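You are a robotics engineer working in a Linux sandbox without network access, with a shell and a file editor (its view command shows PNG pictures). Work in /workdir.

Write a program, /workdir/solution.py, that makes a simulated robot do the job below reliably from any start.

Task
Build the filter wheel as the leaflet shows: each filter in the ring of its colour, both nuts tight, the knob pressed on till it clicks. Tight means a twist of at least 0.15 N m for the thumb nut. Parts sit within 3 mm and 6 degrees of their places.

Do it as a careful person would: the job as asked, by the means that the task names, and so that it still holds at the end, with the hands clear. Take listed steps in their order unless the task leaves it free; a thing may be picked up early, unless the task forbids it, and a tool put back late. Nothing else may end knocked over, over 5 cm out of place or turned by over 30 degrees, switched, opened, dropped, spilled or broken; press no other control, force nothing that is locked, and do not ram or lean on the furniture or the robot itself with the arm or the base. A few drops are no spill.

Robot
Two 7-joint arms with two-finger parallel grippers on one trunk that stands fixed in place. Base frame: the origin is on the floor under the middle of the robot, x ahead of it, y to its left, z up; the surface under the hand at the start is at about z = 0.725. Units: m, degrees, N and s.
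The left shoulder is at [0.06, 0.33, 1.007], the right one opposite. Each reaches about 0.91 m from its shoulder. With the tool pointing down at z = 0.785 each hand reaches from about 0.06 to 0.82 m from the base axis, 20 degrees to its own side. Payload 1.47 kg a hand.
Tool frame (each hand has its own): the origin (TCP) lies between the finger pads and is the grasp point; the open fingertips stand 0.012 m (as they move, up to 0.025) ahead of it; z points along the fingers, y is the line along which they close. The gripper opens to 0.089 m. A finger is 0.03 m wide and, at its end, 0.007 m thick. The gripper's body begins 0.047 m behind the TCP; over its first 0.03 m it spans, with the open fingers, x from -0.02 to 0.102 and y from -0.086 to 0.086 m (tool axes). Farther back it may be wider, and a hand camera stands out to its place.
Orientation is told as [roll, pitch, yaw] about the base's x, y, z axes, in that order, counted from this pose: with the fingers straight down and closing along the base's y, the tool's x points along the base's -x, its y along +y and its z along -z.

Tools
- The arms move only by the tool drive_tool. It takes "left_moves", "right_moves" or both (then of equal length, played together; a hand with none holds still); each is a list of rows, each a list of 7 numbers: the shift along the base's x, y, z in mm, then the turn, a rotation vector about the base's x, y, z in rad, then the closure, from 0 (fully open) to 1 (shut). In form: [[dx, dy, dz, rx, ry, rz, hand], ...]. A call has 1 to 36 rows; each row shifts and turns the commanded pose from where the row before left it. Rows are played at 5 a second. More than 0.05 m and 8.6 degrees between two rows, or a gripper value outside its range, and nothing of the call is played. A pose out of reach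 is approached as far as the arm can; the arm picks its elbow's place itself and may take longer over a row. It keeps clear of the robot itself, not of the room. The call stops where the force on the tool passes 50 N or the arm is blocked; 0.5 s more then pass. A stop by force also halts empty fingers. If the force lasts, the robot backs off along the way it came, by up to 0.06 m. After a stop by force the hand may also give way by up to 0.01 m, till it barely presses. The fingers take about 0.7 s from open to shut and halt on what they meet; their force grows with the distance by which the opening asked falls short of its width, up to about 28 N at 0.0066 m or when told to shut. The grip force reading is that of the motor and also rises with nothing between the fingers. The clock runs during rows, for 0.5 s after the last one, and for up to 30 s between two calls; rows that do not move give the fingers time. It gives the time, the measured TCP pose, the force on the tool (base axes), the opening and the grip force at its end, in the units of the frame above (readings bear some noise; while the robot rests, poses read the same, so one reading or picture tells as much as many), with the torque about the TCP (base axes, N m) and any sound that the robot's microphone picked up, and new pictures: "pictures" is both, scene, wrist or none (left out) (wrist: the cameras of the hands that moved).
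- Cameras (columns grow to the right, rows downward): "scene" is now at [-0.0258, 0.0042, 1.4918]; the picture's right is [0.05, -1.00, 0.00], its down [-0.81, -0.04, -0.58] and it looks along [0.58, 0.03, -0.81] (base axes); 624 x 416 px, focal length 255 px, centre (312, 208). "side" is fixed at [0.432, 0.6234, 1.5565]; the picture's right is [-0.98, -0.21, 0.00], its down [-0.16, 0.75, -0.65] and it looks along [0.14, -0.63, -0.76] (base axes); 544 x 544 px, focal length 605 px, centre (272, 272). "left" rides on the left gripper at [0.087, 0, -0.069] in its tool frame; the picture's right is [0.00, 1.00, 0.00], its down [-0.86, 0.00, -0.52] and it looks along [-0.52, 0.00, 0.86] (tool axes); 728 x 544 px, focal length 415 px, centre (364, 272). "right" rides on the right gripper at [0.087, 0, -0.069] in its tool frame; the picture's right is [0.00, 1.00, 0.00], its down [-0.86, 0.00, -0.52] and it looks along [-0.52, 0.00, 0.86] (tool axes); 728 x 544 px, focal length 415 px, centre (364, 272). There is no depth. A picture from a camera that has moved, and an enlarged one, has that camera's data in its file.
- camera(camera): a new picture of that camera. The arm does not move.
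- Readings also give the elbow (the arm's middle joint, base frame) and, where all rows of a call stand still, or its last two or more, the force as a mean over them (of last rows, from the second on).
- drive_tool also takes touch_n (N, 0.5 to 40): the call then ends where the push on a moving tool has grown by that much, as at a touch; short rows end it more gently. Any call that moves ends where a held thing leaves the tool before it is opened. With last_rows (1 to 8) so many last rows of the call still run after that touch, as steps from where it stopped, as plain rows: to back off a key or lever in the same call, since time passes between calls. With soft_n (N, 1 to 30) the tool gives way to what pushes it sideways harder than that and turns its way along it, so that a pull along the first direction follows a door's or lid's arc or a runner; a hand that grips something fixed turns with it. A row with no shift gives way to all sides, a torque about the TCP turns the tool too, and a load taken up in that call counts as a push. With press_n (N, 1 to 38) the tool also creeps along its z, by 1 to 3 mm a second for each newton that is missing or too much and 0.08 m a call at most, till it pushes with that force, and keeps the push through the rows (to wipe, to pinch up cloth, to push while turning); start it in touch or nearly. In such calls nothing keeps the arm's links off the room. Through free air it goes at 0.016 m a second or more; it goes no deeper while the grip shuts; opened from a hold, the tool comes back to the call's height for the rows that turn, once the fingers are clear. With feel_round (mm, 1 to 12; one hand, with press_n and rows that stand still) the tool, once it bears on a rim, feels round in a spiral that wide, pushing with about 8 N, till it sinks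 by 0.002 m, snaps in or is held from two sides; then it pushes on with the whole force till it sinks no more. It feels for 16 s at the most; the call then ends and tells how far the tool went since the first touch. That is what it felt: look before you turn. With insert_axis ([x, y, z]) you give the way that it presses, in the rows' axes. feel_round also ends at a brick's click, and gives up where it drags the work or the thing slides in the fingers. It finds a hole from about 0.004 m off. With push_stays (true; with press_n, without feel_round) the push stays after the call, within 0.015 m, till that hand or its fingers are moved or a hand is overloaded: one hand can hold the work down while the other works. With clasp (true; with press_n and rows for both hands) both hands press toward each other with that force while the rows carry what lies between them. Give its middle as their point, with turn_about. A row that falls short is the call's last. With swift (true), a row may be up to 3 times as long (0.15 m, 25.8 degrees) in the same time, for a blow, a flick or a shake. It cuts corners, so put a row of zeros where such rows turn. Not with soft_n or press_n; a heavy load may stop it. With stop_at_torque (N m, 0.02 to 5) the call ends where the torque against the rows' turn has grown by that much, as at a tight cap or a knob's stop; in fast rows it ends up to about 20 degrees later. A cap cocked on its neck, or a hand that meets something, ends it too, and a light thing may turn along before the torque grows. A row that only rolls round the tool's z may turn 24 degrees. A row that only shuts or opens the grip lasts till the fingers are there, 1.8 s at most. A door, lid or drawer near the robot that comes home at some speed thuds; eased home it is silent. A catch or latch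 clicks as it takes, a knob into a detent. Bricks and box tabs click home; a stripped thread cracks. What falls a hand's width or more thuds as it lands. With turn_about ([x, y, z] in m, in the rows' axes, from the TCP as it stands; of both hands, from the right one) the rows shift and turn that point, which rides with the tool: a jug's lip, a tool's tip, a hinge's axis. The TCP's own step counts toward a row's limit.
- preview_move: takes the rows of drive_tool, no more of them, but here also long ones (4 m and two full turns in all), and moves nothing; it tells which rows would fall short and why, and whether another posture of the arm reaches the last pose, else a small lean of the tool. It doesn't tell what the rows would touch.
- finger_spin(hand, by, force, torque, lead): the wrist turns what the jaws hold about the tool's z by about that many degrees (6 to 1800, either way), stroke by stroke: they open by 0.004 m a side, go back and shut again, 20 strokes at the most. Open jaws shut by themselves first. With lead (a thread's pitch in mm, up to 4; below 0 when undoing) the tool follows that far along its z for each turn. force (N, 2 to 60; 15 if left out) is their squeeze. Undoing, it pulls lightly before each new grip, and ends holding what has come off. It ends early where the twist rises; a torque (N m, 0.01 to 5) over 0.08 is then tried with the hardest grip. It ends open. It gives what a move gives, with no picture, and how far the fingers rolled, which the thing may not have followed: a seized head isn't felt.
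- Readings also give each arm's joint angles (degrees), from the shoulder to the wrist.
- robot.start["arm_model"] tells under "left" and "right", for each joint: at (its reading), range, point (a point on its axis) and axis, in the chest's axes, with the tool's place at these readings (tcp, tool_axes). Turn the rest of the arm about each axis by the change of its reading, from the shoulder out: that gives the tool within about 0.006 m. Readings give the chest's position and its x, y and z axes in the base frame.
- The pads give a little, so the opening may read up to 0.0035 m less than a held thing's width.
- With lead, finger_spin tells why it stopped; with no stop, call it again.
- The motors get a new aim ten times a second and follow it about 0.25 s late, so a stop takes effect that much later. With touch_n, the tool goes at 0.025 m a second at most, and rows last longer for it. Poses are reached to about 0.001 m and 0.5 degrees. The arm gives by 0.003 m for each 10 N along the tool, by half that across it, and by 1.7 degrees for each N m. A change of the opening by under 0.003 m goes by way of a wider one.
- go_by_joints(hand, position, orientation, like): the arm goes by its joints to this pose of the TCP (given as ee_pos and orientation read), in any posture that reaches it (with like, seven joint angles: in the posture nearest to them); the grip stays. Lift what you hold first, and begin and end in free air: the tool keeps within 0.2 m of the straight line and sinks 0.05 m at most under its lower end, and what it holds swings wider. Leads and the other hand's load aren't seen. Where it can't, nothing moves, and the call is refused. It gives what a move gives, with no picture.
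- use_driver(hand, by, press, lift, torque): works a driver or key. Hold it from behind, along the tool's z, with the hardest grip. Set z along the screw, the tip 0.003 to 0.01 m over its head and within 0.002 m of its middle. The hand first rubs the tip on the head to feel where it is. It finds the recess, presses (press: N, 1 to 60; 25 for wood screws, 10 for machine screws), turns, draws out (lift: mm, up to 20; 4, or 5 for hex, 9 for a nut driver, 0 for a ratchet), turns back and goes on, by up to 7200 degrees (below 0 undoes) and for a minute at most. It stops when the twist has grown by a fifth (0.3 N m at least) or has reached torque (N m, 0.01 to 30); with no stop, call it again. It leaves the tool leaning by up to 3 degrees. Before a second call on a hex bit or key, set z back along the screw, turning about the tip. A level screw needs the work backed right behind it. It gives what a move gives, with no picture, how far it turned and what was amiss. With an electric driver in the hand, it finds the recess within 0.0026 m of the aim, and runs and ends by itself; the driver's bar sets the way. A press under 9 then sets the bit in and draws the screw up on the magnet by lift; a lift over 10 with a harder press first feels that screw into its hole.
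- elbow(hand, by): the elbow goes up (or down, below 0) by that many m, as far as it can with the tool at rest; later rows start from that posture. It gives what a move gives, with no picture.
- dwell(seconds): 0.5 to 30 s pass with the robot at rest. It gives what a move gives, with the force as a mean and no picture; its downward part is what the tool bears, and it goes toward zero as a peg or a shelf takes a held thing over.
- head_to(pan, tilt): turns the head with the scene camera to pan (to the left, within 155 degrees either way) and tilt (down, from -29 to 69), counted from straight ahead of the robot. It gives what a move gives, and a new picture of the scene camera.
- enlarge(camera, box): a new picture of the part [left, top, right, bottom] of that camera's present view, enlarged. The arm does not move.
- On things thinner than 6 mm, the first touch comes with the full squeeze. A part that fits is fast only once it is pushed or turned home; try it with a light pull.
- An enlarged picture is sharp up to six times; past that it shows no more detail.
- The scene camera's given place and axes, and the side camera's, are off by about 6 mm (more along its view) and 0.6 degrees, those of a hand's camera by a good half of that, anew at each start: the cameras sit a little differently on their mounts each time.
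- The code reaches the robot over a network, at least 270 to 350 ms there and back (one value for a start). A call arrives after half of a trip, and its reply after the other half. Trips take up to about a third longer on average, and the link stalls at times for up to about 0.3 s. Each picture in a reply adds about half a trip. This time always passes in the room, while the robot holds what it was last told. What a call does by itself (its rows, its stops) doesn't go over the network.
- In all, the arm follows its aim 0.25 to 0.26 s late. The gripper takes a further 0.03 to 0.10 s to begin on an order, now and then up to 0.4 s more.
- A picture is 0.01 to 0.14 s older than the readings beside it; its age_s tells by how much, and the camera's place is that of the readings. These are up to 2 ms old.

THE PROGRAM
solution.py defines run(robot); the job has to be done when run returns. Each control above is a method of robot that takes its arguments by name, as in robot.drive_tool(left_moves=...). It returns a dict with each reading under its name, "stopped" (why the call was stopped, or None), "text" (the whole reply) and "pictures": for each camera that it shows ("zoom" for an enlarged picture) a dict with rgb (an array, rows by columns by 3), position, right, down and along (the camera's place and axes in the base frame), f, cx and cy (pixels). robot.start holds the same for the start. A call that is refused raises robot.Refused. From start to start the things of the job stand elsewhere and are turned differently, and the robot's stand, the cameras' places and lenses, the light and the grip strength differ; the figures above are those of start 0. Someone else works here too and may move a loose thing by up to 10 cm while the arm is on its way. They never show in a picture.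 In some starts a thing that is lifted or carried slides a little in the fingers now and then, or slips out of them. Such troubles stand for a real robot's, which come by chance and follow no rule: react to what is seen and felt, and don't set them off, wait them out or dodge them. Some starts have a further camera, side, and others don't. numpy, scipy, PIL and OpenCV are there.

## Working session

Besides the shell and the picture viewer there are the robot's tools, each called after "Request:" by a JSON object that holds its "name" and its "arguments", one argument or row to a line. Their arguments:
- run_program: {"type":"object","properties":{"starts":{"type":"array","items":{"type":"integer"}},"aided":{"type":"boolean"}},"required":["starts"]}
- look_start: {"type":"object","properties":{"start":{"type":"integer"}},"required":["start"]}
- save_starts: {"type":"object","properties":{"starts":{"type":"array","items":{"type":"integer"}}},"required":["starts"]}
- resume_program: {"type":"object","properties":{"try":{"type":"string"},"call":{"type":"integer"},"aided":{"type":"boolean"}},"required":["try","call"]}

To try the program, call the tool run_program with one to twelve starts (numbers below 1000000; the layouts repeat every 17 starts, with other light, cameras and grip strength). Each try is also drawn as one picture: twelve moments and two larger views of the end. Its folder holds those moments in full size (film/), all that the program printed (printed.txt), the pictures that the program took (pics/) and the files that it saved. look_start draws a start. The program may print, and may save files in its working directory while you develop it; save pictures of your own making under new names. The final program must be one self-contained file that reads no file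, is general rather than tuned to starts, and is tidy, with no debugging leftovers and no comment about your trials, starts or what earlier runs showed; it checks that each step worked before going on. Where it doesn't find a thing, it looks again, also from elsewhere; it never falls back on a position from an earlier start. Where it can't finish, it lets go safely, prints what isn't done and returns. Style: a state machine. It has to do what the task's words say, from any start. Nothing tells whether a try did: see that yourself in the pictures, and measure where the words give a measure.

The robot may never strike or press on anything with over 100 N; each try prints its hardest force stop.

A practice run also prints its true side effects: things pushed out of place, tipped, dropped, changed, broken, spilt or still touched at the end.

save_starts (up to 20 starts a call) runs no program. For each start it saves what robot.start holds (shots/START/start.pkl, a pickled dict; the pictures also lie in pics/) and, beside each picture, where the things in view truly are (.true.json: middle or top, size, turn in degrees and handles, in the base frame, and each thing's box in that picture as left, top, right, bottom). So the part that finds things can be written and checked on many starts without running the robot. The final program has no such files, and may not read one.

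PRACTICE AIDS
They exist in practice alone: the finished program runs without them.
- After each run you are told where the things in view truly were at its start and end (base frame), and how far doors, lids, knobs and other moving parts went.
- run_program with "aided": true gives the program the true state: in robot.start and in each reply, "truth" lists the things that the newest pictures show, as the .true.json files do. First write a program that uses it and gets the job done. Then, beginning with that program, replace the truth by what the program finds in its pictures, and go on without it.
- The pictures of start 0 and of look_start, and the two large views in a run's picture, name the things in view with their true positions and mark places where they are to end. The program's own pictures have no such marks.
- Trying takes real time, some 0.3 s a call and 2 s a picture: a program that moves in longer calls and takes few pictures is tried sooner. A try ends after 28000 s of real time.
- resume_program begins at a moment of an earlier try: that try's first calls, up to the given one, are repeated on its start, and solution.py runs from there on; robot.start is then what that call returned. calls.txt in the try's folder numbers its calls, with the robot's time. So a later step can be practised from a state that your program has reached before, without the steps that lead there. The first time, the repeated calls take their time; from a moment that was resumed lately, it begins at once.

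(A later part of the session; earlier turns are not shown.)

View /workdir/w/m.png

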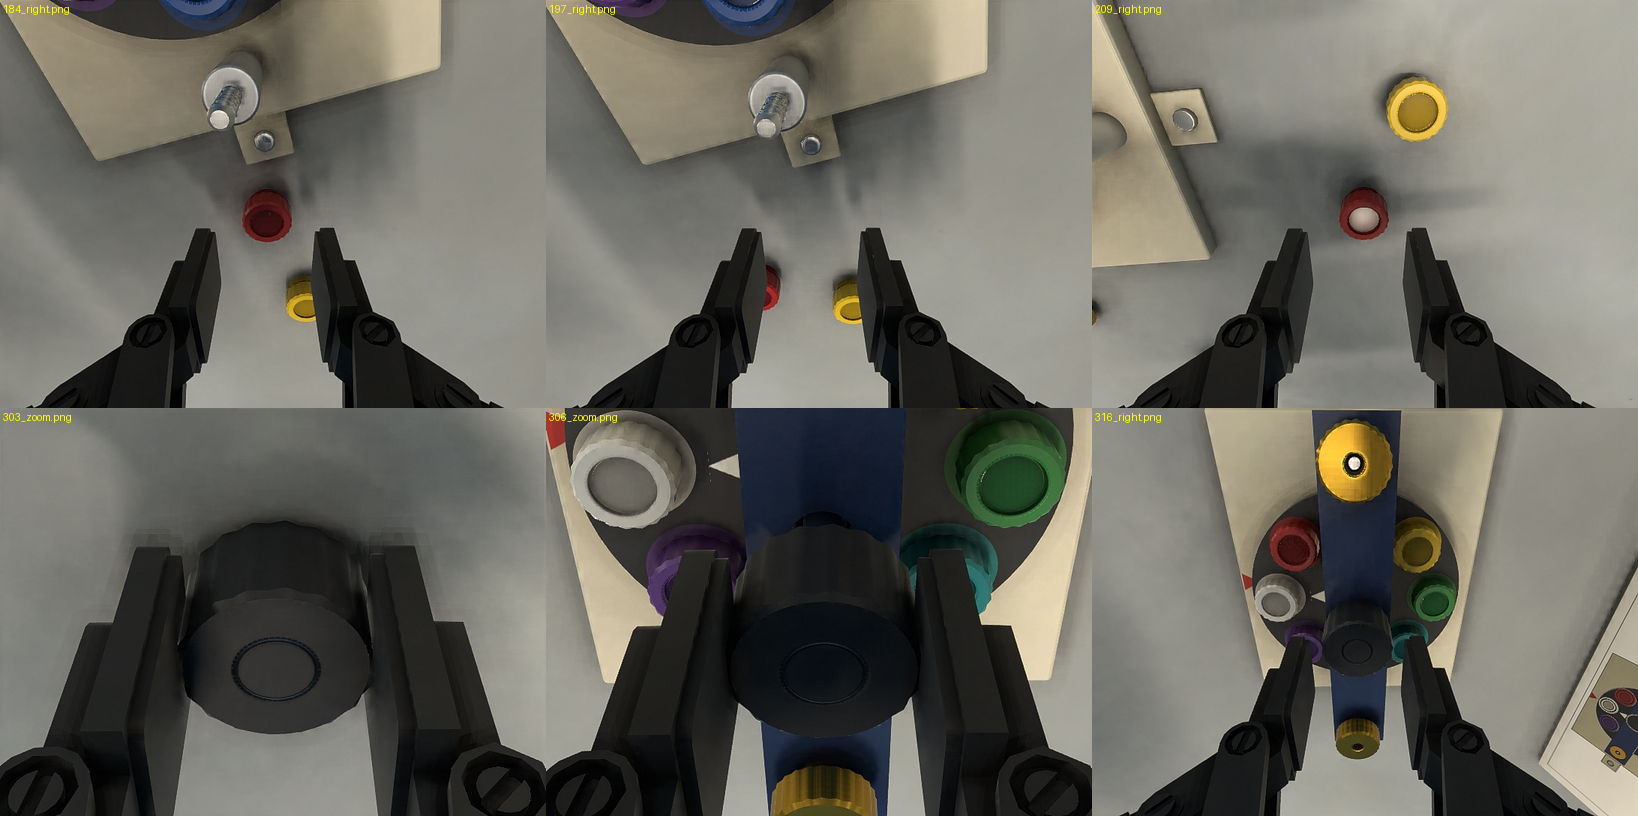

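```bash
cd /workdir; ls; cat build.sh; wc -l src/*; cat src/00_head.py src/10_view.py
```

```text
build.sh
dev
pics
runs
shots
solution.py
src
start0
w
#!/bin/bash
# ./build.sh [final]
cd /workdir
if [ "$1" = final ]; then cat src/[0-4]*.py | grep -v '# DEV$' | cat -s > /tmp/s.py; python3 - <<'P'
import re
s=''.join(l for f in sorted(__import__('glob').glob('/workdir/src/[0-4]*.py')) for l in open(f) if not l.rstrip().endswith('# DEV'))
open('/workdir/solution.py','w').write(re.sub(r'\n{4,}','\n\n\n',s))
P
else cat src/[0-4]*.py > solution.py; fi
python3 -c "import solution" && wc -l solution.py
  214 src/00_head.py
  196 src/10_view.py
  228 src/20_find.py
  201 src/30_arm.py
  200 src/35_plan.py
  267 src/40_job.py
 1306 total
"""Builds the filter wheel in the leaflet's order: bush, disc, filters, bar, thumb nuts, knob.

The head camera surveys the bench. The hand cameras are calibrated against the fixed base plate,
and then locate each part before it is gripped, in the fingers before it is fitted, and in its
seat afterwards. Lengths are in metres and angles in degrees; a pose is a 4 x 4 matrix.
"""
import copy
import enum
import functools
import itertools
from dataclasses import dataclass, replace

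import cv2
import numpy as np
from scipy import ndimage
from scipy.optimize import least_squares
from scipy.spatial.transform import Rotation

MM = 0.001
UP = np.array([0.0, 0.0, 1.0])

# ------------------------------------------------------------------------------------ the kit
# Heights on the base count from the top of its plate, in the base's own frame, whose x axis
# runs from the red mark to the sensor.

BENCH_Z = 0.725
BENCH_AREA = (0.22, 0.92, -0.56, 0.60)
PLATE_SIZE = (150 * MM, 190 * MM, 12 * MM)
POST_Y = 76 * MM
SHAFT_TOP, POST_TOP, STUD_TOP = 66 * MM, 42 * MM, 64 * MM
BAR_SIZE = (184 * MM, 32 * MM, 10 * MM)
DISC_THICKNESS = 8 * MM
RING_CIRCLE, RING_INNER, RING_OUTER = 45 * MM, 11.1 * MM, 14.8 * MM
RING_ORDER = ("white", "red", "orange", "yellow", "green", "teal", "blue", "purple")
HUES = {"red": 1, "orange": 22, "yellow": 44, "green": 122, "teal": 181, "blue": 222, "purple": 269}


@dataclass(frozen=True)
class Shape:
    """A round part, in mm: stacked cylinders (radius, bottom, top) and rims (radius, height)."""
    solids: tuple
    rims: tuple

    @property
    def radius(self):
        return max(solid[0] for solid in self.solids) * MM

    @property
    def height(self):
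        return max(rim[1] for rim in self.rims) * MM


SHAPES = {
    "filter": Shape(((10, 0, 7), (12, 7, 17)), ((11, 18), (8.6, 18), (8, 17.4), (11.9, 7), (10, 0))),
    "nut": Shape(((8, 0, 4.5), (12.8, 4.5, 15)), ((12, 16), (4.05, 16), (3.4, 15.35), (12.7, 4.5))),
    "bush": Shape(((12.5, 0, 12),), ((12.5, 12), (6.5, 12), (12.5, 0), (6.5, 0))),
    "knob": Shape(((15.9, 0, 19),), ((15, 20), (7.2, 20), (6.15, 20), (15.8, 0))),
    "washer": Shape(((15.5, 0, 9),), ((15.5, 9), (4.3, 9), (15.5, 0))),
    "wide nut": Shape(((15.8, 4, 15),), ((15, 16), (4.3, 16), (15.8, 4))),
    "disc": Shape(((61, 0, 8), (14, 8, 26)), ((14, 26),)),
}


# ----------------------------------------------------------------------------------- geometry

def wrap(angle):
    return (angle + 180) % 360 - 180


def heading(vector):
    return np.degrees(np.arctan2(vector[1], vector[0]))


def frame(position=(0, 0, 0), yaw=0.0, pitch=0.0, roll=0.0):
    pose = np.eye(4)
    pose[:3, :3] = Rotation.from_euler("xyz", [roll, pitch, yaw], degrees=True).as_matrix()
    pose[:3, 3] = position
    return pose


def nudge(change):
    """The pose of a small change: a shift, then a rotation vector in radians."""
    pose = np.eye(4)
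    pose[:3, :3] = Rotation.from_rotvec(change[3:]).as_matrix()
    pose[:3, 3] = change[:3]
    return pose


def inverse(pose):
    return np.linalg.inv(pose)


def carry(pose, points):
    return np.asarray(points) @ pose[:3, :3].T + pose[:3, 3]


def turned(pose, angle):
    """The pose, turned about the upright through its origin."""
    return frame(pose[:3, 3], angle) @ frame(-pose[:3, 3]) @ pose


def lifted(pose, height):
    return frame(height * UP) @ pose


def at_height(pose, z):
    return lifted(pose, z - pose[2, 3])


def yaw_of(pose):
    return heading(pose[:3, 0])


def lean_of(pose):
    return np.degrees(np.arccos(np.clip(pose[2, 2], -1, 1)))


def gap(first, second):
    """The level distance between two poses."""
    return float(np.linalg.norm(first[:2, 3] - second[:2, 3]))


def ring_centre(colour):
    """The middle of a ring in the disc's frame, whose x axis points away from the white ring."""
    angle = np.pi - RING_ORDER.index(colour) * np.pi / 4
    return np.array([RING_CIRCLE * np.cos(angle), RING_CIRCLE * np.sin(angle), DISC_THICKNESS])


# An outline is an array of edge samples: point (3), tangent (3) and the number of its curve.

def circle(centre, radius, count=40):
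    angle = 2 * np.pi * (np.arange(count) + 0.5) / count
    out = np.c_[np.cos(angle), np.sin(angle), np.zeros(count)]
    return np.c_[np.asarray(centre) + radius * out, np.cross(UP, out)]


def segment(start, end, count):
    start, end = np.asarray(start, float), np.asarray(end, float)
    along = (np.arange(count)[:, None] + 0.5) / count
    tangent = (end - start) / np.linalg.norm(end - start)
    return np.c_[start + along * (end - start), np.tile(tangent, (count, 1))]


def rectangle(half_x, half_y, z, spacing=4 * MM):
    corners = np.array([[half_x, half_y, z], [-half_x, half_y, z],
                        [-half_x, -half_y, z], [half_x, -half_y, z]])
    return np.vstack([segment(a, b, int(np.linalg.norm(b - a) / spacing))
                      for a, b in zip(corners, np.roll(corners, -1, axis=0))])


def outline_of(curves):
    return np.vstack([np.c_[curve, np.full(len(curve), k)] for k, curve in enumerate(curves)])


def hidden(points, eye, cylinders):
    """Which points lie behind upright cylinders (x, y, radius, bottom, top), seen from the eye."""
    ray = eye - points
    flat = np.maximum((ray[:, :2] ** 2).sum(1), 1e-12)
    rise = np.where(abs(ray[:, 2]) < 1e-9, 1e-9, ray[:, 2])
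    covered = np.zeros(len(points), bool)
    for x, y, radius, bottom, top in cylinders:
        offset = points[:, :2] - [x, y]
        middle = -(offset * ray[:, :2]).sum(1) / flat
        spread = middle ** 2 - ((offset ** 2).sum(1) - radius ** 2) / flat
        half = np.sqrt(np.maximum(spread, 0))
        ends = np.sort([(bottom - points[:, 2]) / rise, (top - points[:, 2]) / rise], axis=0)
        enter = np.maximum(np.maximum(middle - half, ends[0]), 0)
        covered |= (spread > 0) & (enter < np.minimum(np.minimum(middle + half, ends[1]), 1))
    return covered


def round_outline(shape, eye, count=40):
    """The edges of a round part that show from the eye, all in the part's frame."""
    curves = [circle((0, 0, z * MM), radius * MM, count) for radius, z in shape.rims]
    radius, bottom, top = np.array(max(shape.solids)) * MM
    reach = np.hypot(*eye[:2])
    if reach > 2 * radius:
        angles = np.arctan2(eye[1], eye[0]) + np.array([1, -1]) * np.arccos(radius / reach)
        feet = radius * np.c_[np.cos(angles), np.sin(angles)]
        curves.append(np.vstack([segment([*xy, bottom], [*xy, top], count // 8) for xy in feet]))
    outline = outline_of(curves)
    solids = [(0, 0, (r - 0.1) * MM, (z0 + 0.1) * MM, (z1 - 0.1) * MM) for r, z0, z1 in shape.solids]
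    return outline[~hidden(outline[:, :3], eye, solids)]


def base_outline():
    mark = np.array([[-73.4, 5.85, 0.1], [-62.6, 0, 0.1], [-73.4, -5.85, 0.1]]) * MM
    return outline_of([rectangle(74.4 * MM, 94.4 * MM, -0.6 * MM),
                       np.vstack([segment(mark[0], mark[1], 8), segment(mark[1], mark[2], 8)]),
                       circle((45 * MM, 0, 8 * MM), 6 * MM, 24)])


def disc_outline():
    return outline_of([circle(ring_centre(colour) + 0.4 * MM * UP, RING_OUTER, 32)
                       for colour in RING_ORDER])


def bar_outline():
    top = BAR_SIZE[2]
    return outline_of([rectangle(BAR_SIZE[0] / 2, BAR_SIZE[1] / 2, top, 3 * MM),
                       circle((0, 0, top), 6.75 * MM, 32),
                       circle((POST_Y, 0, top), 3.45 * MM, 20),
                       circle((-POST_Y, 0, top), 3.45 * MM, 20)])


BASE_OUTLINE, DISC_OUTLINE, BAR_OUTLINE = base_outline(), disc_outline(), bar_outline()


def outline_for(kind, pose, view, count=40):
    if kind in ("base", "disc", "bar"):
        return {"base": BASE_OUTLINE, "disc": DISC_OUTLINE, "bar": BAR_OUTLINE}[kind]
    return round_outline(SHAPES[kind], carry(inverse(pose), view.eye), count)


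# ----------------------------------------------------------------------------------- pictures

class View:
    """A picture with its camera. The mount is the correction to the camera's reported pose."""

    def __init__(self, picture, mount=None):
        self.rgb = picture["rgb"]
        self.image = cv2.GaussianBlur(self.rgb.astype(np.float32), (0, 0), 0.8)
        self.focal = picture["f"]
        self.centre = np.array([picture["cx"], picture["cy"]]) - 0.5
        u, _, vt = np.linalg.svd(np.array([picture[k] for k in ("right", "down", "along")]).T)
        self.reported = frame(picture["position"])
        self.reported[:3, :3] = u @ vt
        self.clear = np.ones(self.rgb.shape[:2], np.float32)
        self.clear[:3] = self.clear[-3:] = self.clear[:, :3] = self.clear[:, -3:] = 0
        self.pose = self.reported
        self._grain = None
        if mount is not None:
            self.remount(mount)

    def remount(self, mount):
        self.pose = self.reported @ nudge(mount)

    @property
    def eye(self):
        return self.pose[:3, 3]

    def project(self, points):
        local = (np.asarray(points) - self.eye) @ self.pose[:3, :3]
        return self.centre + self.focal * local[..., :2] / np.maximum(local[..., 2:], 1e-3)

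    def scale(self, points):
        """Pixels per metre at these points."""
        return self.focal / np.maximum((np.asarray(points) - self.eye) @ self.pose[:3, 2], 1e-3)

    def sample(self, layer, pixels):
        grid = np.asarray(pixels, np.float32).reshape(-1, pixels.shape[-2], 2)
        values = cv2.remap(layer, grid, None, cv2.INTER_LINEAR)
        return values.reshape(pixels.shape[:-1] + layer.shape[2:])

    def shows(self, points):
        return self.sample(self.clear, self.project(points)) > 0.99

    def block(self, corners):
        """Leaves out the part of the picture that a convex body covers."""
        pixels = np.clip(self.project(corners), -1e4, 1e4).astype(np.int32)
        cv2.fillConvexPoly(self.clear, cv2.convexHull(pixels), 0)

    def coarser(self, point, detail):
        """This view, shrunk if need be till a pixel spans about that much at the point."""
        zoom = 1 / (detail * self.scale(point))
        if zoom > 0.8:
            return self
        view = copy.copy(self)
        view.image, view.clear = (cv2.resize(layer, None, fx=zoom, fy=zoom, interpolation=cv2.INTER_AREA)
                                  for layer in (self.image, self.clear))
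        view.image = cv2.GaussianBlur(view.image, (0, 0), 0.7)
        view.focal, view.centre, view._grain = zoom * self.focal, zoom * (self.centre + 0.5) - 0.5, None
        return view

    def trace(self, outline, pose):
        """The outline's pixels, and its normals there."""
        pixels = self.project(carry(pose, outline[:, :3]))
        step = self.project(carry(pose, outline[:, :3] + 1e-4 * outline[:, 3:6])) - pixels
        step /= np.maximum(np.linalg.norm(step, axis=1, keepdims=True), 1e-9)
        return pixels, np.c_[step[:, 1], -step[:, 0]]

    @property
    def grain(self):
        """Per pixel, the doubled direction of its edge; its length nears 1 on a clear edge."""
        if self._grain is None:
            level = np.log(self.image + 25)
            dx, dy = cv2.Sobel(level, -1, 1, 0) / 8, cv2.Sobel(level, -1, 0, 1) / 8
            xx, yy, xy = (dx * dx).sum(2), (dy * dy).sum(2), (dx * dy).sum(2)
            length = np.sqrt(xx + yy) + 1e-6
            weight = self.clear / (length * (length + 0.035))
            self._grain = np.dstack([(xx - yy) * weight, 2 * xy * weight]).astype(np.float32)
        return self._grain

    def match(self, outline, pose, shifts):
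        """How well the outline lies on edges (0 to 1), for each shift of the pose."""
        pixels, normal = self.trace(outline, pose)
        middle = carry(pose, outline[:, :3].mean(0))
        moved = np.float32(pixels) + np.float32(self.project(middle + shifts) - self.project(middle))[:, None]
        doubled = np.c_[normal[:, 0] ** 2 - normal[:, 1] ** 2, 2 * normal[:, 0] * normal[:, 1]]
        curve = outline[:, 6].astype(int)
        weight = 1 / np.sqrt(np.bincount(curve)[curve])
        support = self.sample(self.grain, moved).reshape(len(shifts), -1)
        return support @ np.float32(doubled * weight[:, None] / weight.sum()).ravel()

    def edges(self, outline, pose, reach):
        """The strongest edge near each sample: its pixel, its normal, and metres per pixel there,
        which is zero where no edge was found."""
        pixels, normal = self.trace(outline, pose)
        scale = self.scale(carry(pose, outline[:, :3]))
        span = np.clip(reach * scale, 2.0, 60.0)
        steps = np.linspace(-1, 1, 2 * int(1.5 * span.max()) + 3)
        across = normal[:, None]
        line = pixels[:, None] + (steps * span[:, None])[..., None] * across
        slope = 0
        for aside in (-1.5, 0, 1.5):
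            beside = line + aside * across[..., ::-1] * [1, -1]
            slope += (self.sample(self.image, beside + 0.7 * across)
                      - self.sample(self.image, beside - 0.7 * across))
        slope = np.linalg.norm(slope, axis=2) / 3
        peak = np.clip(np.argmax(slope * (1 - 0.5 * steps ** 2), axis=1), 1, len(steps) - 2)
        before, top, after = (slope[np.arange(len(peak)), peak + k] for k in (-1, 0, 1))
        between = np.clip(0.5 * (before - after) / np.minimum(before - 2 * top + after, -1e-6), -1, 1)
        found = pixels + ((steps[peak] + between * (steps[1] - steps[0])) * span)[:, None] * normal
        good = (top >= np.maximum(before, after)) & (top > 3) & (self.sample(self.clear, found) > 0.99)
        return found, normal, good / scale


def refine(sights, start, reaches, slack=None):
    """Fits parameters to edges. A sight is (view, outline, place), where place(parameters) gives
    the outline's pose. Slack is how far each parameter is expected to stray from its start.
    Gives the parameters and the share of the samples in view that lie on an edge."""
    start = np.asarray(start, float)
    values = start

    def errors(trial, seen):
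        parts = []
        for (view, outline, place), (found, normal, weight) in zip(sights, seen):
            points = carry(place(trial), outline[:, :3])
            parts.append(((view.project(points) - found) * normal).sum(1) * weight / MM)
        if slack is not None:
            parts.append(0.1 * (trial - start) / slack)
        return np.concatenate(parts)

    for reach in reaches:
        seen = [view.edges(outline, place(values), reach) for view, outline, place in sights]
        values = least_squares(errors, values, args=(seen,), loss="cauchy", x_scale="jac",
                               f_scale=max(0.25 * reach / MM, 0.1), max_nfev=30).x
    found = np.concatenate([weight for _, _, weight in seen]) > 0
    close = abs(errors(values, seen)[:len(found)]) < 0.35
    in_view = sum(view.shows(carry(place(values), outline[:, :3])).sum()
                  for view, outline, place in sights)
    return values, (found & close).sum() / max(in_view, 20)


def shift_grid(first, second, half, step):
    """Shifts over a square that is spanned by two directions."""
    ticks = np.arange(-half, half + step / 2, step)
    a, b = np.meshgrid(ticks, ticks)
    return a.reshape(-1, 1) * np.asarray(first) + b.reshape(-1, 1) * np.asarray(second)


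def locate(view, kind, pose, half=8 * MM, turns=(0,), step=0.5 * MM):
    """Looks for a part near a pose, at that pose's height. Gives its pose and the match."""
    view = view.coarser(pose[:3, 3], step)
    outline = outline_for(kind, pose, view)
    shifts = shift_grid((1, 0, 0), (0, 1, 0), half, step)
    tries = [turned(pose, turn) for turn in turns]
    scores = np.array([view.match(outline, tried, shifts) for tried in tries])
    turn, shift = np.unravel_index(np.argmax(scores), scores.shape)
    return frame(shifts[shift]) @ tries[turn], scores[turn, shift]


def settle(view, kind, pose, reaches=(1.2 * MM, 0.6 * MM), outline=None, slack=None):
    """Refines the level place and the yaw of a part. Gives its pose and the share of edges found."""
    def place(v):
        return frame([v[0], v[1], 0]) @ turned(pose, np.degrees(v[2]))

    if outline is None:
        outline = outline_for(kind, pose, view)
    if slack is None:
        slack = [5 * MM, 5 * MM, 0.2 if kind in ("base", "disc", "bar") else 1e-4]
    values, share = refine([(view, outline, place)], np.zeros(3), reaches, np.array(slack))
    return place(values), share


def stitch(tiles):
    """Joins enlarged pictures, all from one camera pose, into one evenly exposed picture."""
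    focal = np.median([tile["f"] for tile in tiles])
    spans = np.array([[-t["cx"], -t["cy"], t["rgb"].shape[1] - t["cx"], t["rgb"].shape[0] - t["cy"]]
                      for t in tiles]) * [[focal / t["f"]] for t in tiles]
    corner = spans[:, :2].min(0)
    size = tuple(int(n) for n in spans[:, 2:].max(0) - corner)
    total, weight = 0, 0
    for tile, span in zip(tiles, spans):
        zoom = focal / tile["f"]
        warp = np.c_[zoom * np.eye(2), span[:2] - corner + (zoom - 1) / 2]
        inside = np.pad(np.ones(np.subtract(tile["rgb"].shape[:2], 2), np.uint8), 1)
        share = cv2.warpAffine(cv2.distanceTransform(inside, cv2.DIST_L1, 3), warp, size) ** 3
        layer = np.float32(cv2.warpAffine(tile["rgb"], warp, size))
        overlap = (share > 20) & (weight > 20)
        if overlap.any():
            layer *= np.median(total[overlap] / weight[overlap, None] / (layer[overlap] + 0.5), axis=0)
        total += layer * share[..., None]
        weight += share
    rgb = (total / np.maximum(weight, 1e-6)[..., None])
    view = View({**tiles[0], "rgb": rgb, "f": focal, "cx": -corner[0], "cy": -corner[1]})
    view.clear *= weight > 20
    return view
```

```bash
cd /workdir; cat src/20_find.py src/30_arm.py
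```

```text
# ------------------------------------------------------------------------------ finding parts

@dataclass
class Sighting:
    kind: str
    colour: str
    pose: np.ndarray
    match: float


def disk(radius):
    return cv2.getStructuringElement(cv2.MORPH_ELLIPSE, (2 * radius + 1, 2 * radius + 1))


class Chart:
    """A picture as a map of the bench at 1 mm a cell, with colours relative to the bare bench."""

    def __init__(self, view, bench, area=BENCH_AREA):
        self.view, self.bench = view, bench
        self.origin = np.array([area[0], area[2], bench + 9 * MM])
        rows, columns = np.mgrid[:round((area[1] - area[0]) / MM), :round((area[3] - area[2]) / MM)]
        self.points = self.point(rows, columns)
        pixels = view.project(self.points)
        self.valid = view.sample(view.clear, pixels) > 0.99
        image = view.sample(view.image, pixels) + 1
        level = np.log(cv2.GaussianBlur(image, (0, 0), 1) + 10)
        even = self.valid & (cv2.morphologyEx(level, cv2.MORPH_GRADIENT, disk(2)).max(2) < 0.07)
        self.light = np.broadcast_to(np.median(image[even] if even.any() else image[0], axis=0), image.shape)
        for lowest, highest in ((0.5, 1.4), (0.62, 1.14)):
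            _, saturation, value = self.hsv(image / self.light)
            self.bare = self.large_patches(even & (saturation < 0.12) & (value > lowest) & (value < highest))
            weight = np.float32(self.bare)[..., None] + np.float32(1e-4)
            mixed = weight * np.where(self.bare[..., None], image, self.light)
            self.light = self.smooth(mixed) / self.smooth(weight)[..., None]
        self.hue, self.saturation, self.value = self.hsv(image / self.light)

    @staticmethod
    def large_patches(mask):
        labels, _ = ndimage.label(cv2.morphologyEx(np.uint8(mask), cv2.MORPH_OPEN, disk(3)))
        sizes = np.bincount(labels.ravel())
        sizes[0] = 0
        return (sizes > 0.2 * sizes.max())[labels]

    @staticmethod
    def hsv(rgb):
        hsv = cv2.cvtColor(np.float32(rgb).reshape(1, -1, 3), cv2.COLOR_RGB2HSV)
        return np.moveaxis(hsv.reshape(np.shape(rgb)), -1, 0)

    @staticmethod
    def smooth(layer):
        small = cv2.resize(layer, None, fx=0.2, fy=0.2, interpolation=cv2.INTER_AREA)
        return cv2.resize(cv2.GaussianBlur(small, (0, 0), 3.5), layer.shape[1::-1])

    def point(self, row, column):
        return self.origin + MM * np.stack([row, column, np.zeros_like(row)], axis=-1)

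    def cell(self, points):
        cells = np.round((np.asarray(points) - self.origin)[..., :2] / MM).astype(int)
        return tuple(np.moveaxis(np.clip(cells, 0, np.subtract(self.valid.shape, 1)), -1, 0))

    def tint(self, points):
        """Hue, saturation and value at points in space."""
        return self.hsv(self.view.sample(self.view.image, self.view.project(points))
                        / self.light[self.cell(points)])

    @staticmethod
    def is_colour(colour, hue, saturation, value):
        if colour == "white":
            return (value > 1.13) & (saturation < 0.13)
        if colour == "black":
            return (value < 0.6) & (saturation < 0.2)
        if colour == "cream":
            return (value > 1.1) & (saturation < 0.35)
        width, least = {"red": (11, 0.25), "orange": (10, 0.3), "yellow": (14, 0.3)}.get(colour, (20, 0.18))
        return (abs(wrap(hue - HUES[colour])) < width) & (saturation > least)

    def mask(self, colour):
        return self.valid & self.is_colour(colour, self.hue, self.saturation, self.value)

    def things(self):
        """Where the picture shows anything but the bench."""
        return cv2.erode(cv2.morphologyEx(np.uint8(~self.bare), cv2.MORPH_OPEN, disk(5)), disk(3)) > 0

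    def patches(self, colour):
        """Where the picture has this colour, with the holes filled."""
        solid = cv2.morphologyEx(np.uint8(self.mask(colour)), cv2.MORPH_CLOSE, disk(2))
        borders, _ = cv2.findContours(solid, cv2.RETR_EXTERNAL, cv2.CHAIN_APPROX_NONE)
        return cv2.drawContours(solid, borders, -1, 1, -1)

    def spots(self, mask, smallest, largest):
        """The middles of a mask's round patches, with radii between the given ones in mm."""
        depth = cv2.GaussianBlur(cv2.distanceTransform(np.uint8(mask), cv2.DIST_L2, 5), (0, 0), 2)
        peaks = (depth == ndimage.maximum_filter(depth, 2 * smallest + 5)) & (depth > smallest) & (depth < largest)
        return list(self.point(*cv2.connectedComponentsWithStats(np.uint8(peaks))[3][1:].T[::-1]))

    def stands_free(self, point, radius):
        """Whether bare bench shows round most of a thing."""
        around = self.cell(circle(point, radius + 14 * MM)[:, :3])
        return self.bare[around].sum() > 0.2 * max(self.valid[around].sum(), 15)

    def slab(self, mask, size, height):
        """The pose of the patch most like a slab of this size, up to half a turn, and its fill."""
        coarse = cv2.resize(np.float32(mask), None, fx=1 / 3, fy=1 / 3, interpolation=cv2.INTER_AREA)
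        half = int(np.hypot(*size[:2]) / 6 / MM) + 6
        cells = np.stack(np.mgrid[-half:half + 1, -half:half + 1], axis=-1) * 3 * MM
        best = (-1, None)
        for yaw in range(0, 180, 3):
            beyond = (abs(cells @ frame(yaw=yaw)[:2, :2]) - np.array(size[:2]) / 2).max(-1)
            inside, around = beyond < 0, (beyond > 6 * MM) & (beyond < 15 * MM)
            kernel = np.float32(inside / inside.sum() - around / around.sum())
            fill = cv2.filter2D(coarse, -1, kernel, borderType=cv2.BORDER_CONSTANT)
            row, column = np.unravel_index(np.argmax(fill), fill.shape)
            if fill[row, column] > best[0]:
                best = (fill[row, column], frame(self.point(3 * row + 1, 3 * column + 1), yaw))
        fill, pose = best
        pose[2, 3] = height
        return pose, fill


def find_slab(chart, kind, colour, size, height):
    pose, fill = chart.slab(chart.mask(colour), size, height)
    turns = [half + fine for half in (0, 180) for fine in np.arange(-3, 3.1, 0.75)]
    pose, match = locate(chart.view, kind, pose, 9 * MM, turns, 0.75 * MM)
    if fill < 0.45 or match < 0.15:
        return []
    return [Sighting(kind, colour, settle(chart.view, kind, pose)[0], match)]


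def find_base(chart):
    return find_slab(chart, "base", "cream", PLATE_SIZE, chart.bench + PLATE_SIZE[2])


def find_bar(chart):
    return find_slab(chart, "bar", "blue", BAR_SIZE, chart.bench)


def paint_share(chart, kind, colour, pose):
    """The share of a part's painted face in view that has the colour it should have."""
    if kind == "disc":
        face = DISC_OUTLINE[:, :3] + np.cross(UP, DISC_OUTLINE[:, 3:6]) * (RING_OUTER - RING_INNER) / 2
        colours = np.array(RING_ORDER)[DISC_OUTLINE[:, 6].astype(int)]
    else:
        face = (rectangle(BAR_SIZE[0] / 2 - 4 * MM, BAR_SIZE[1] / 2 - 4 * MM, BAR_SIZE[2]) if kind == "bar"
                else circle(SHAPES[kind].height * UP, 0.78 * SHAPES[kind].radius))[:, :3]
        colours = np.full(len(face), colour)
    face = carry(pose, face)
    tints, shown = chart.tint(face), chart.view.shows(face)
    right = sum((chart.is_colour(c, *tints) & shown & (colours == c)).sum() for c in set(colours))
    return right / max(shown.sum(), 0.3 * len(face))


def find_disc(chart):
    found = []
    for spot in chart.spots(chart.things(), 35, 75):
        if chart.stands_free(spot, SHAPES["disc"].radius):
            pose, _ = locate(chart.view, "disc", frame([*spot[:2], chart.bench]), 10 * MM,
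                             np.arange(0, 45, 1.5), 1 * MM)
            pose = max((turned(pose, 45 * k) for k in range(len(RING_ORDER))),
                       key=lambda tried: paint_share(chart, "disc", "black", tried))
            found.append(Sighting("disc", "black", pose, paint_share(chart, "disc", "black", pose)))
    return [sighting for sighting in found if sighting.match > 0.45]


KINDS_BY_COLOUR = {"yellow": ("filter", "nut", "bush", "washer"), "green": ("filter", "wide nut"),
                   "black": ("knob",)}


def identify(chart, colour, point, half=11 * MM):
    """The small round part of this colour that stands near a point, if there is one."""
    options = [Sighting(kind, colour, *locate(chart.view, kind, frame([*point[:2], chart.bench]), half))
               for kind in KINDS_BY_COLOUR.get(colour, ("filter",))]
    best = max(options, key=lambda option: option.match)
    if best.match < 0.25 or paint_share(chart, best.kind, colour, best.pose) < 0.5:
        return None
    best.pose = settle(chart.view, best.kind, best.pose, (0.8 * MM,))[0]
    return best


def find_round_parts(chart, blocks):
    """The small round parts that stand on the bench beside these blocks, the best matches first."""
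    found = [identify(chart, colour, spot) for colour in RING_ORDER + ("black",)
             for spot in chart.spots(chart.patches(colour), 6, 21) if chart.stands_free(spot, 15 * MM)]
    kept = []
    for sighting in sorted(filter(None, found), key=lambda s: -s.match):
        if (all(gap(sighting.pose, other.pose) > 20 * MM for other in kept)
                and all(block.distance(sighting.pose[:3, 3]) > 3 * MM for block in blocks)):
            kept.append(sighting)
    return kept


def recognise(view, bench, expected):
    """The part that stands where one of this colour is expected, if there is one."""
    x, y = expected.pose[:2, 3]
    half = 0.12 if expected.kind in ("disc", "bar") else 0.06
    chart = Chart(view, bench, (x - half, x + half, y - half, y + half))
    if expected.kind not in ("disc", "bar"):
        return identify(chart, expected.colour, (x, y))
    pose, match = locate(view, expected.kind, at_height(expected.pose, bench), 11 * MM, np.arange(-3, 3.1, 1))
    if match < 0.25 or paint_share(chart, expected.kind, expected.colour, pose) < 0.5:
        return None
    return Sighting(expected.kind, expected.colour, settle(view, expected.kind, pose)[0], match)


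def pinpoint(view, kind, pose, half=6 * MM, turns=(0,)):
    """Locates a part near a pose as finely as the picture allows. Gives its pose and the match."""
    pose, match = locate(view, kind, pose, half, turns)
    if kind in ("disc", "bar"):
        return settle(view, kind, pose)[0], match
    pose, _ = locate(view, kind, pose, 0.9 * MM, step=0.15 * MM)
    return settle(view, kind, pose, (0.3 * MM,))[0], match


def calibrate(views, base):
    """Fits a hand camera's mount and the base's pose to pictures from several sides.
    Gives both, and the share of the base's edges that were found."""
    middle = np.median([locate(view, "base", base, 24 * MM, step=1.5 * MM)[0][:3, 3] for view in views], axis=0)

    def place(values, view=None):
        if view:
            view.remount(values[:6])
        return frame(middle + values[6:9], yaw_of(base) + np.degrees(values[9]))

    sights = [(view, BASE_OUTLINE, functools.partial(place, view=view)) for view in views]
    slack = np.array([4 * MM] * 3 + [0.01] * 3 + [10 * MM, 10 * MM, 1 * MM, 0.03])
    values, share = refine(sights, np.zeros(10), np.array([10, 6, 4, 3, 2, 1.5, 1, 0.7, 0.7]) * MM, slack)
    return values[:6], place(values), share


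# --------------------------------------------------------------------------------------- arms
# A hand's pose has its z axis up the tool and its fingers closing along y. The camera is at -x.

SHOULDERS = {"left": np.array([0.06, 0.33, 1.007]), "right": np.array([0.06, -0.33, 1.007])}
ARM_LENGTH, WRIST_LENGTH, WRIST_OFFSET = 0.649, 0.2467, 0.076
WIDEST = 88.8 * MM
TRAVEL_Z = 0.87
ROW_SHIFT, ROW_TURN, MOST_ROWS = 35 * MM, 7.5, 36
SIDE_GIVE = 0.15 * MM


class Trouble(Exception):
    """A step did not go as planned."""


def finger_length(width):
    """How far the fingertips stand ahead of the grasp point at this opening."""
    return np.sqrt((55 * MM) ** 2 - (width / 2 - 8.93 * MM) ** 2) - 30.04 * MM


def gripper_points(width):
    """Points on the underside of the gripper, in the hand's frame."""
    tip = -finger_length(width) / MM
    profile = ((0, 0, 15), (7, 0, 15), (13, 8, 8), (15, 42, 11), (25, 53, 12), (36, 59, 12), (48, 65, 12))
    points = [(x, side * (width / 2 / MM + out), tip + up) for out, up, half in profile
              for x in np.linspace(-half, half, 5) for side in (-1, 1)]
    points += [(x, y, 46) for x in (-25, 0, 25) for y in np.linspace(-50, 50, 7)]
    points += [(x, y, z) for x, z in ((-72, 64), (-90, 64), (-106, 70), (-106, 97), (58, 80))
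               for y in (-14, 0, 14)]
    return np.array(points) * MM


def spare_reach(hand, poses):
    """How much farther the arm could stretch at these poses."""
    axis = poses[..., :3, 2]
    wrist = poses[..., :3, 3] + WRIST_LENGTH * axis - SHOULDERS[hand]
    along = (wrist * axis).sum(-1)
    across = np.sqrt((wrist ** 2).sum(-1) - along ** 2)
    return ARM_LENGTH - np.hypot(along, across - WRIST_OFFSET)


def bearing(hand, poses):
    """The direction from the shoulder to these poses."""
    way = poses[..., :3, 3] - SHOULDERS[hand]
    return np.degrees(np.arctan2(way[..., 1], way[..., 0]))


def twist(hand, poses):
    """How far the wrist is rolled from the middle of its range at these poses."""
    return wrap(np.degrees(np.arctan2(poses[..., 1, 0], poses[..., 0, 0])) - bearing(hand, poses) - 180)


class Arm:
    def __init__(self, robot, hand):
        self.robot, self.hand = robot, hand
        self.reply = robot.start
        self.closure = 0.0
        self.mount, self.base = np.zeros(6), None
        picture = robot.start["pictures"].get(hand) or robot.camera(camera=hand)["pictures"][hand]
        self.plain = View(picture)
        self.lens = inverse(self.pose) @ self.plain.reported

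    def read(self, name):
        return self.reply[f"{self.hand}_{name}"]

    @property
    def pose(self):
        roll, pitch, yaw = self.read("orientation")
        return frame(self.read("ee_pos"), yaw, pitch, roll)

    @property
    def width(self):
        return self.read("gripper_width")

    @property
    def force(self):
        return np.array(self.read("force"))

    def drive(self, rows, **options):
        """Plays rows of shift (m) and turn (rad). Gives the reason if the call was stopped."""
        rows = [[*(float(v) / MM for v in row[:3]), *map(float, row[3:]), self.closure] for row in rows]
        for first in range(0, len(rows), MOST_ROWS):
            self.reply = self.robot.drive_tool(**{f"{self.hand}_moves": rows[first:first + MOST_ROWS]},
                                               pictures="none", **options)
            if self.reply["stopped"]:
                return self.reply["stopped"]
        return None

    def within_reach(self, pose, spare=6 * MM):
        for _ in range(3):
            short = max(spare - spare_reach(self.hand, pose), 0)
            pose = frame(frame(yaw=bearing(self.hand, pose))[:3, 0] * -short) @ pose
        return pose

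    def rows_through(self, *targets, stride=ROW_SHIFT):
        """Rows along straight lines, on which the wrist rolls within its range."""
        start = self.pose
        rolled = self.read("joint angles")[6] * (1 if self.hand == "left" else -1)
        rolled += wrap(twist(self.hand, start) - rolled)
        path = [start]
        for target in targets:
            ends = [Rotation.from_matrix(pose[:3, :3]).as_euler("xyz", degrees=True)
                    for pose in (start, target)]
            turn = ends[1] - ends[0]
            aim = twist(self.hand, target)
            sweep = aim - rolled + bearing(self.hand, target) - bearing(self.hand, start)
            turn[2] = wrap(turn[2]) if abs(wrap(turn[2])) < 20 else sweep
            shift = target[:3, 3] - start[:3, 3]
            count = int(max(np.linalg.norm(shift) / stride, np.linalg.norm(turn) / ROW_TURN)) + 1
            path += [self.within_reach(frame(start[:3, 3] + t * shift, *(ends[0] + t * turn)[::-1]))
                     for t in np.arange(1, count) / count] + [target]
            start, rolled = target, aim
        return [[*(after - before)[:3, 3], *Rotation.from_matrix(after[:3, :3] @ before[:3, :3].T).as_rotvec()]
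                for before, after in zip(path, path[1:])]

    def move(self, *targets):
        """Goes through free air, and makes sure of having arrived."""
        for _ in range(3):
            stopped = self.drive(self.rows_through(*targets))
            if stopped:
                raise Trouble(f"the {self.hand} arm was stopped: {stopped}")
            targets = targets[-1:]
            if np.linalg.norm((self.pose - targets[0])[:3, 3]) < 2.5 * MM:
                return
        raise Trouble(f"the {self.hand} arm does not get to its pose")

    def travel(self, target):
        """Goes up, across at a safe height, and down to the target."""
        start = self.pose
        path = [self.within_reach(at_height(pose, max(pose[2, 3], TRAVEL_Z))) for pose in (start, target)]
        self.move(*[pose for pose, end in zip(path, (start, target)) if end[2, 3] < TRAVEL_Z - 2 * MM], target)

    def lower(self, z, *waypoints, push=4):
        """Goes down to a height, or till the tool bears on something. Gives how far it fell short."""
        for _ in range(4):
            top = waypoints[-1] if waypoints else frame(SIDE_GIVE * self.force * (1 - UP)) @ self.pose
            rows = self.rows_through(*waypoints, at_height(top, z), stride=5 * MM)
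            before = self.pose[2, 3]
            if not self.drive(rows, touch_n=push) or min(before - self.pose[2, 3], self.pose[2, 3] - z) < 0.8 * MM:
                break
            waypoints = ()
        return self.pose[2, 3] - z

    def rise(self, height):
        self.move(self.within_reach(lifted(self.pose, height), 3 * MM))

    def park(self):
        side = np.sign(SHOULDERS[self.hand][1])
        pose = frame([0.25, 0.5 * side, 1.05])
        if np.linalg.norm((self.pose - pose)[:3, 3]) > 20 * MM:
            rolled = np.clip(twist(self.hand, self.pose), -120, 120)
            self.travel(pose @ frame(yaw=bearing(self.hand, pose) + 180 + rolled))

    def set_fingers(self, width, wait=True):
        self.closure = float(np.clip(1 - width / WIDEST, 0, 1))
        if wait:
            self.drive(np.zeros((2, 6)))

    def seen_pose(self, view):
        """The hand's pose as it follows from the place of its camera."""
        return view.reported @ inverse(self.lens)

    def look(self, point=None, radius=None):
        """A picture of the hand's camera, enlarged on a point if one is given."""
        if point is None:
            picture = self.robot.camera(camera=self.hand)["pictures"][self.hand]
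        else:
            self.plain.pose = self.pose @ self.lens @ nudge(self.mount)
            size = np.array(self.plain.rgb.shape[1::-1])
            half = size * np.clip(radius * self.plain.scale(point) / size[1], 1 / 12, 0.49)
            middle = np.clip(self.plain.project(point), half, size - half)
            box = [int(v) for v in (*(middle - half), *(middle + half))]
            picture = self.robot.enlarge(camera=self.hand, box=box)["pictures"]["zoom"]
        view = View(picture, self.mount)
        hand = self.seen_pose(view)
        tip, inner = -finger_length(self.width), self.width / 2 + 0.5 * MM
        for side in (-1, 1):
            for outer, half, lowest in ((8, 15.5, -0.5), (14, 9, 7)):
                view.block(carry(hand, list(itertools.product(
                    (-half * MM, half * MM), (side * inner, side * (inner + outer * MM)),
                    (tip + lowest * MM, 30 * MM)))))
        return view


def head_view(robot):
    """The bench as the head camera sees it, joined from enlarged pictures."""
    wide = View(robot.head_to(pan=0, tilt=52)["pictures"]["scene"])
    x0, x1, y0, y1 = BENCH_AREA
    corners = wide.project([[x, y, z] for x, z in ((x0, BENCH_Z), (x1, BENCH_Z + 0.1)) for y in (y0, y1)])
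    size = np.array(wide.rgb.shape[1::-1])
    low, high = np.clip(corners.min(0), 0, size), np.clip(corners.max(0), 0, size)
    counts = np.array([3, 2])
    tile = (high - low + 4 * (counts - 1)) / counts
    tiles = []
    for index in itertools.product(*map(range, counts)):
        corner = low + (tile - 4) * index
        box = [int(v) for v in (*corner, *(corner + tile))]
        tiles.append(robot.enlarge(camera="scene", box=box)["pictures"]["zoom"])
    return stitch(tiles)
```

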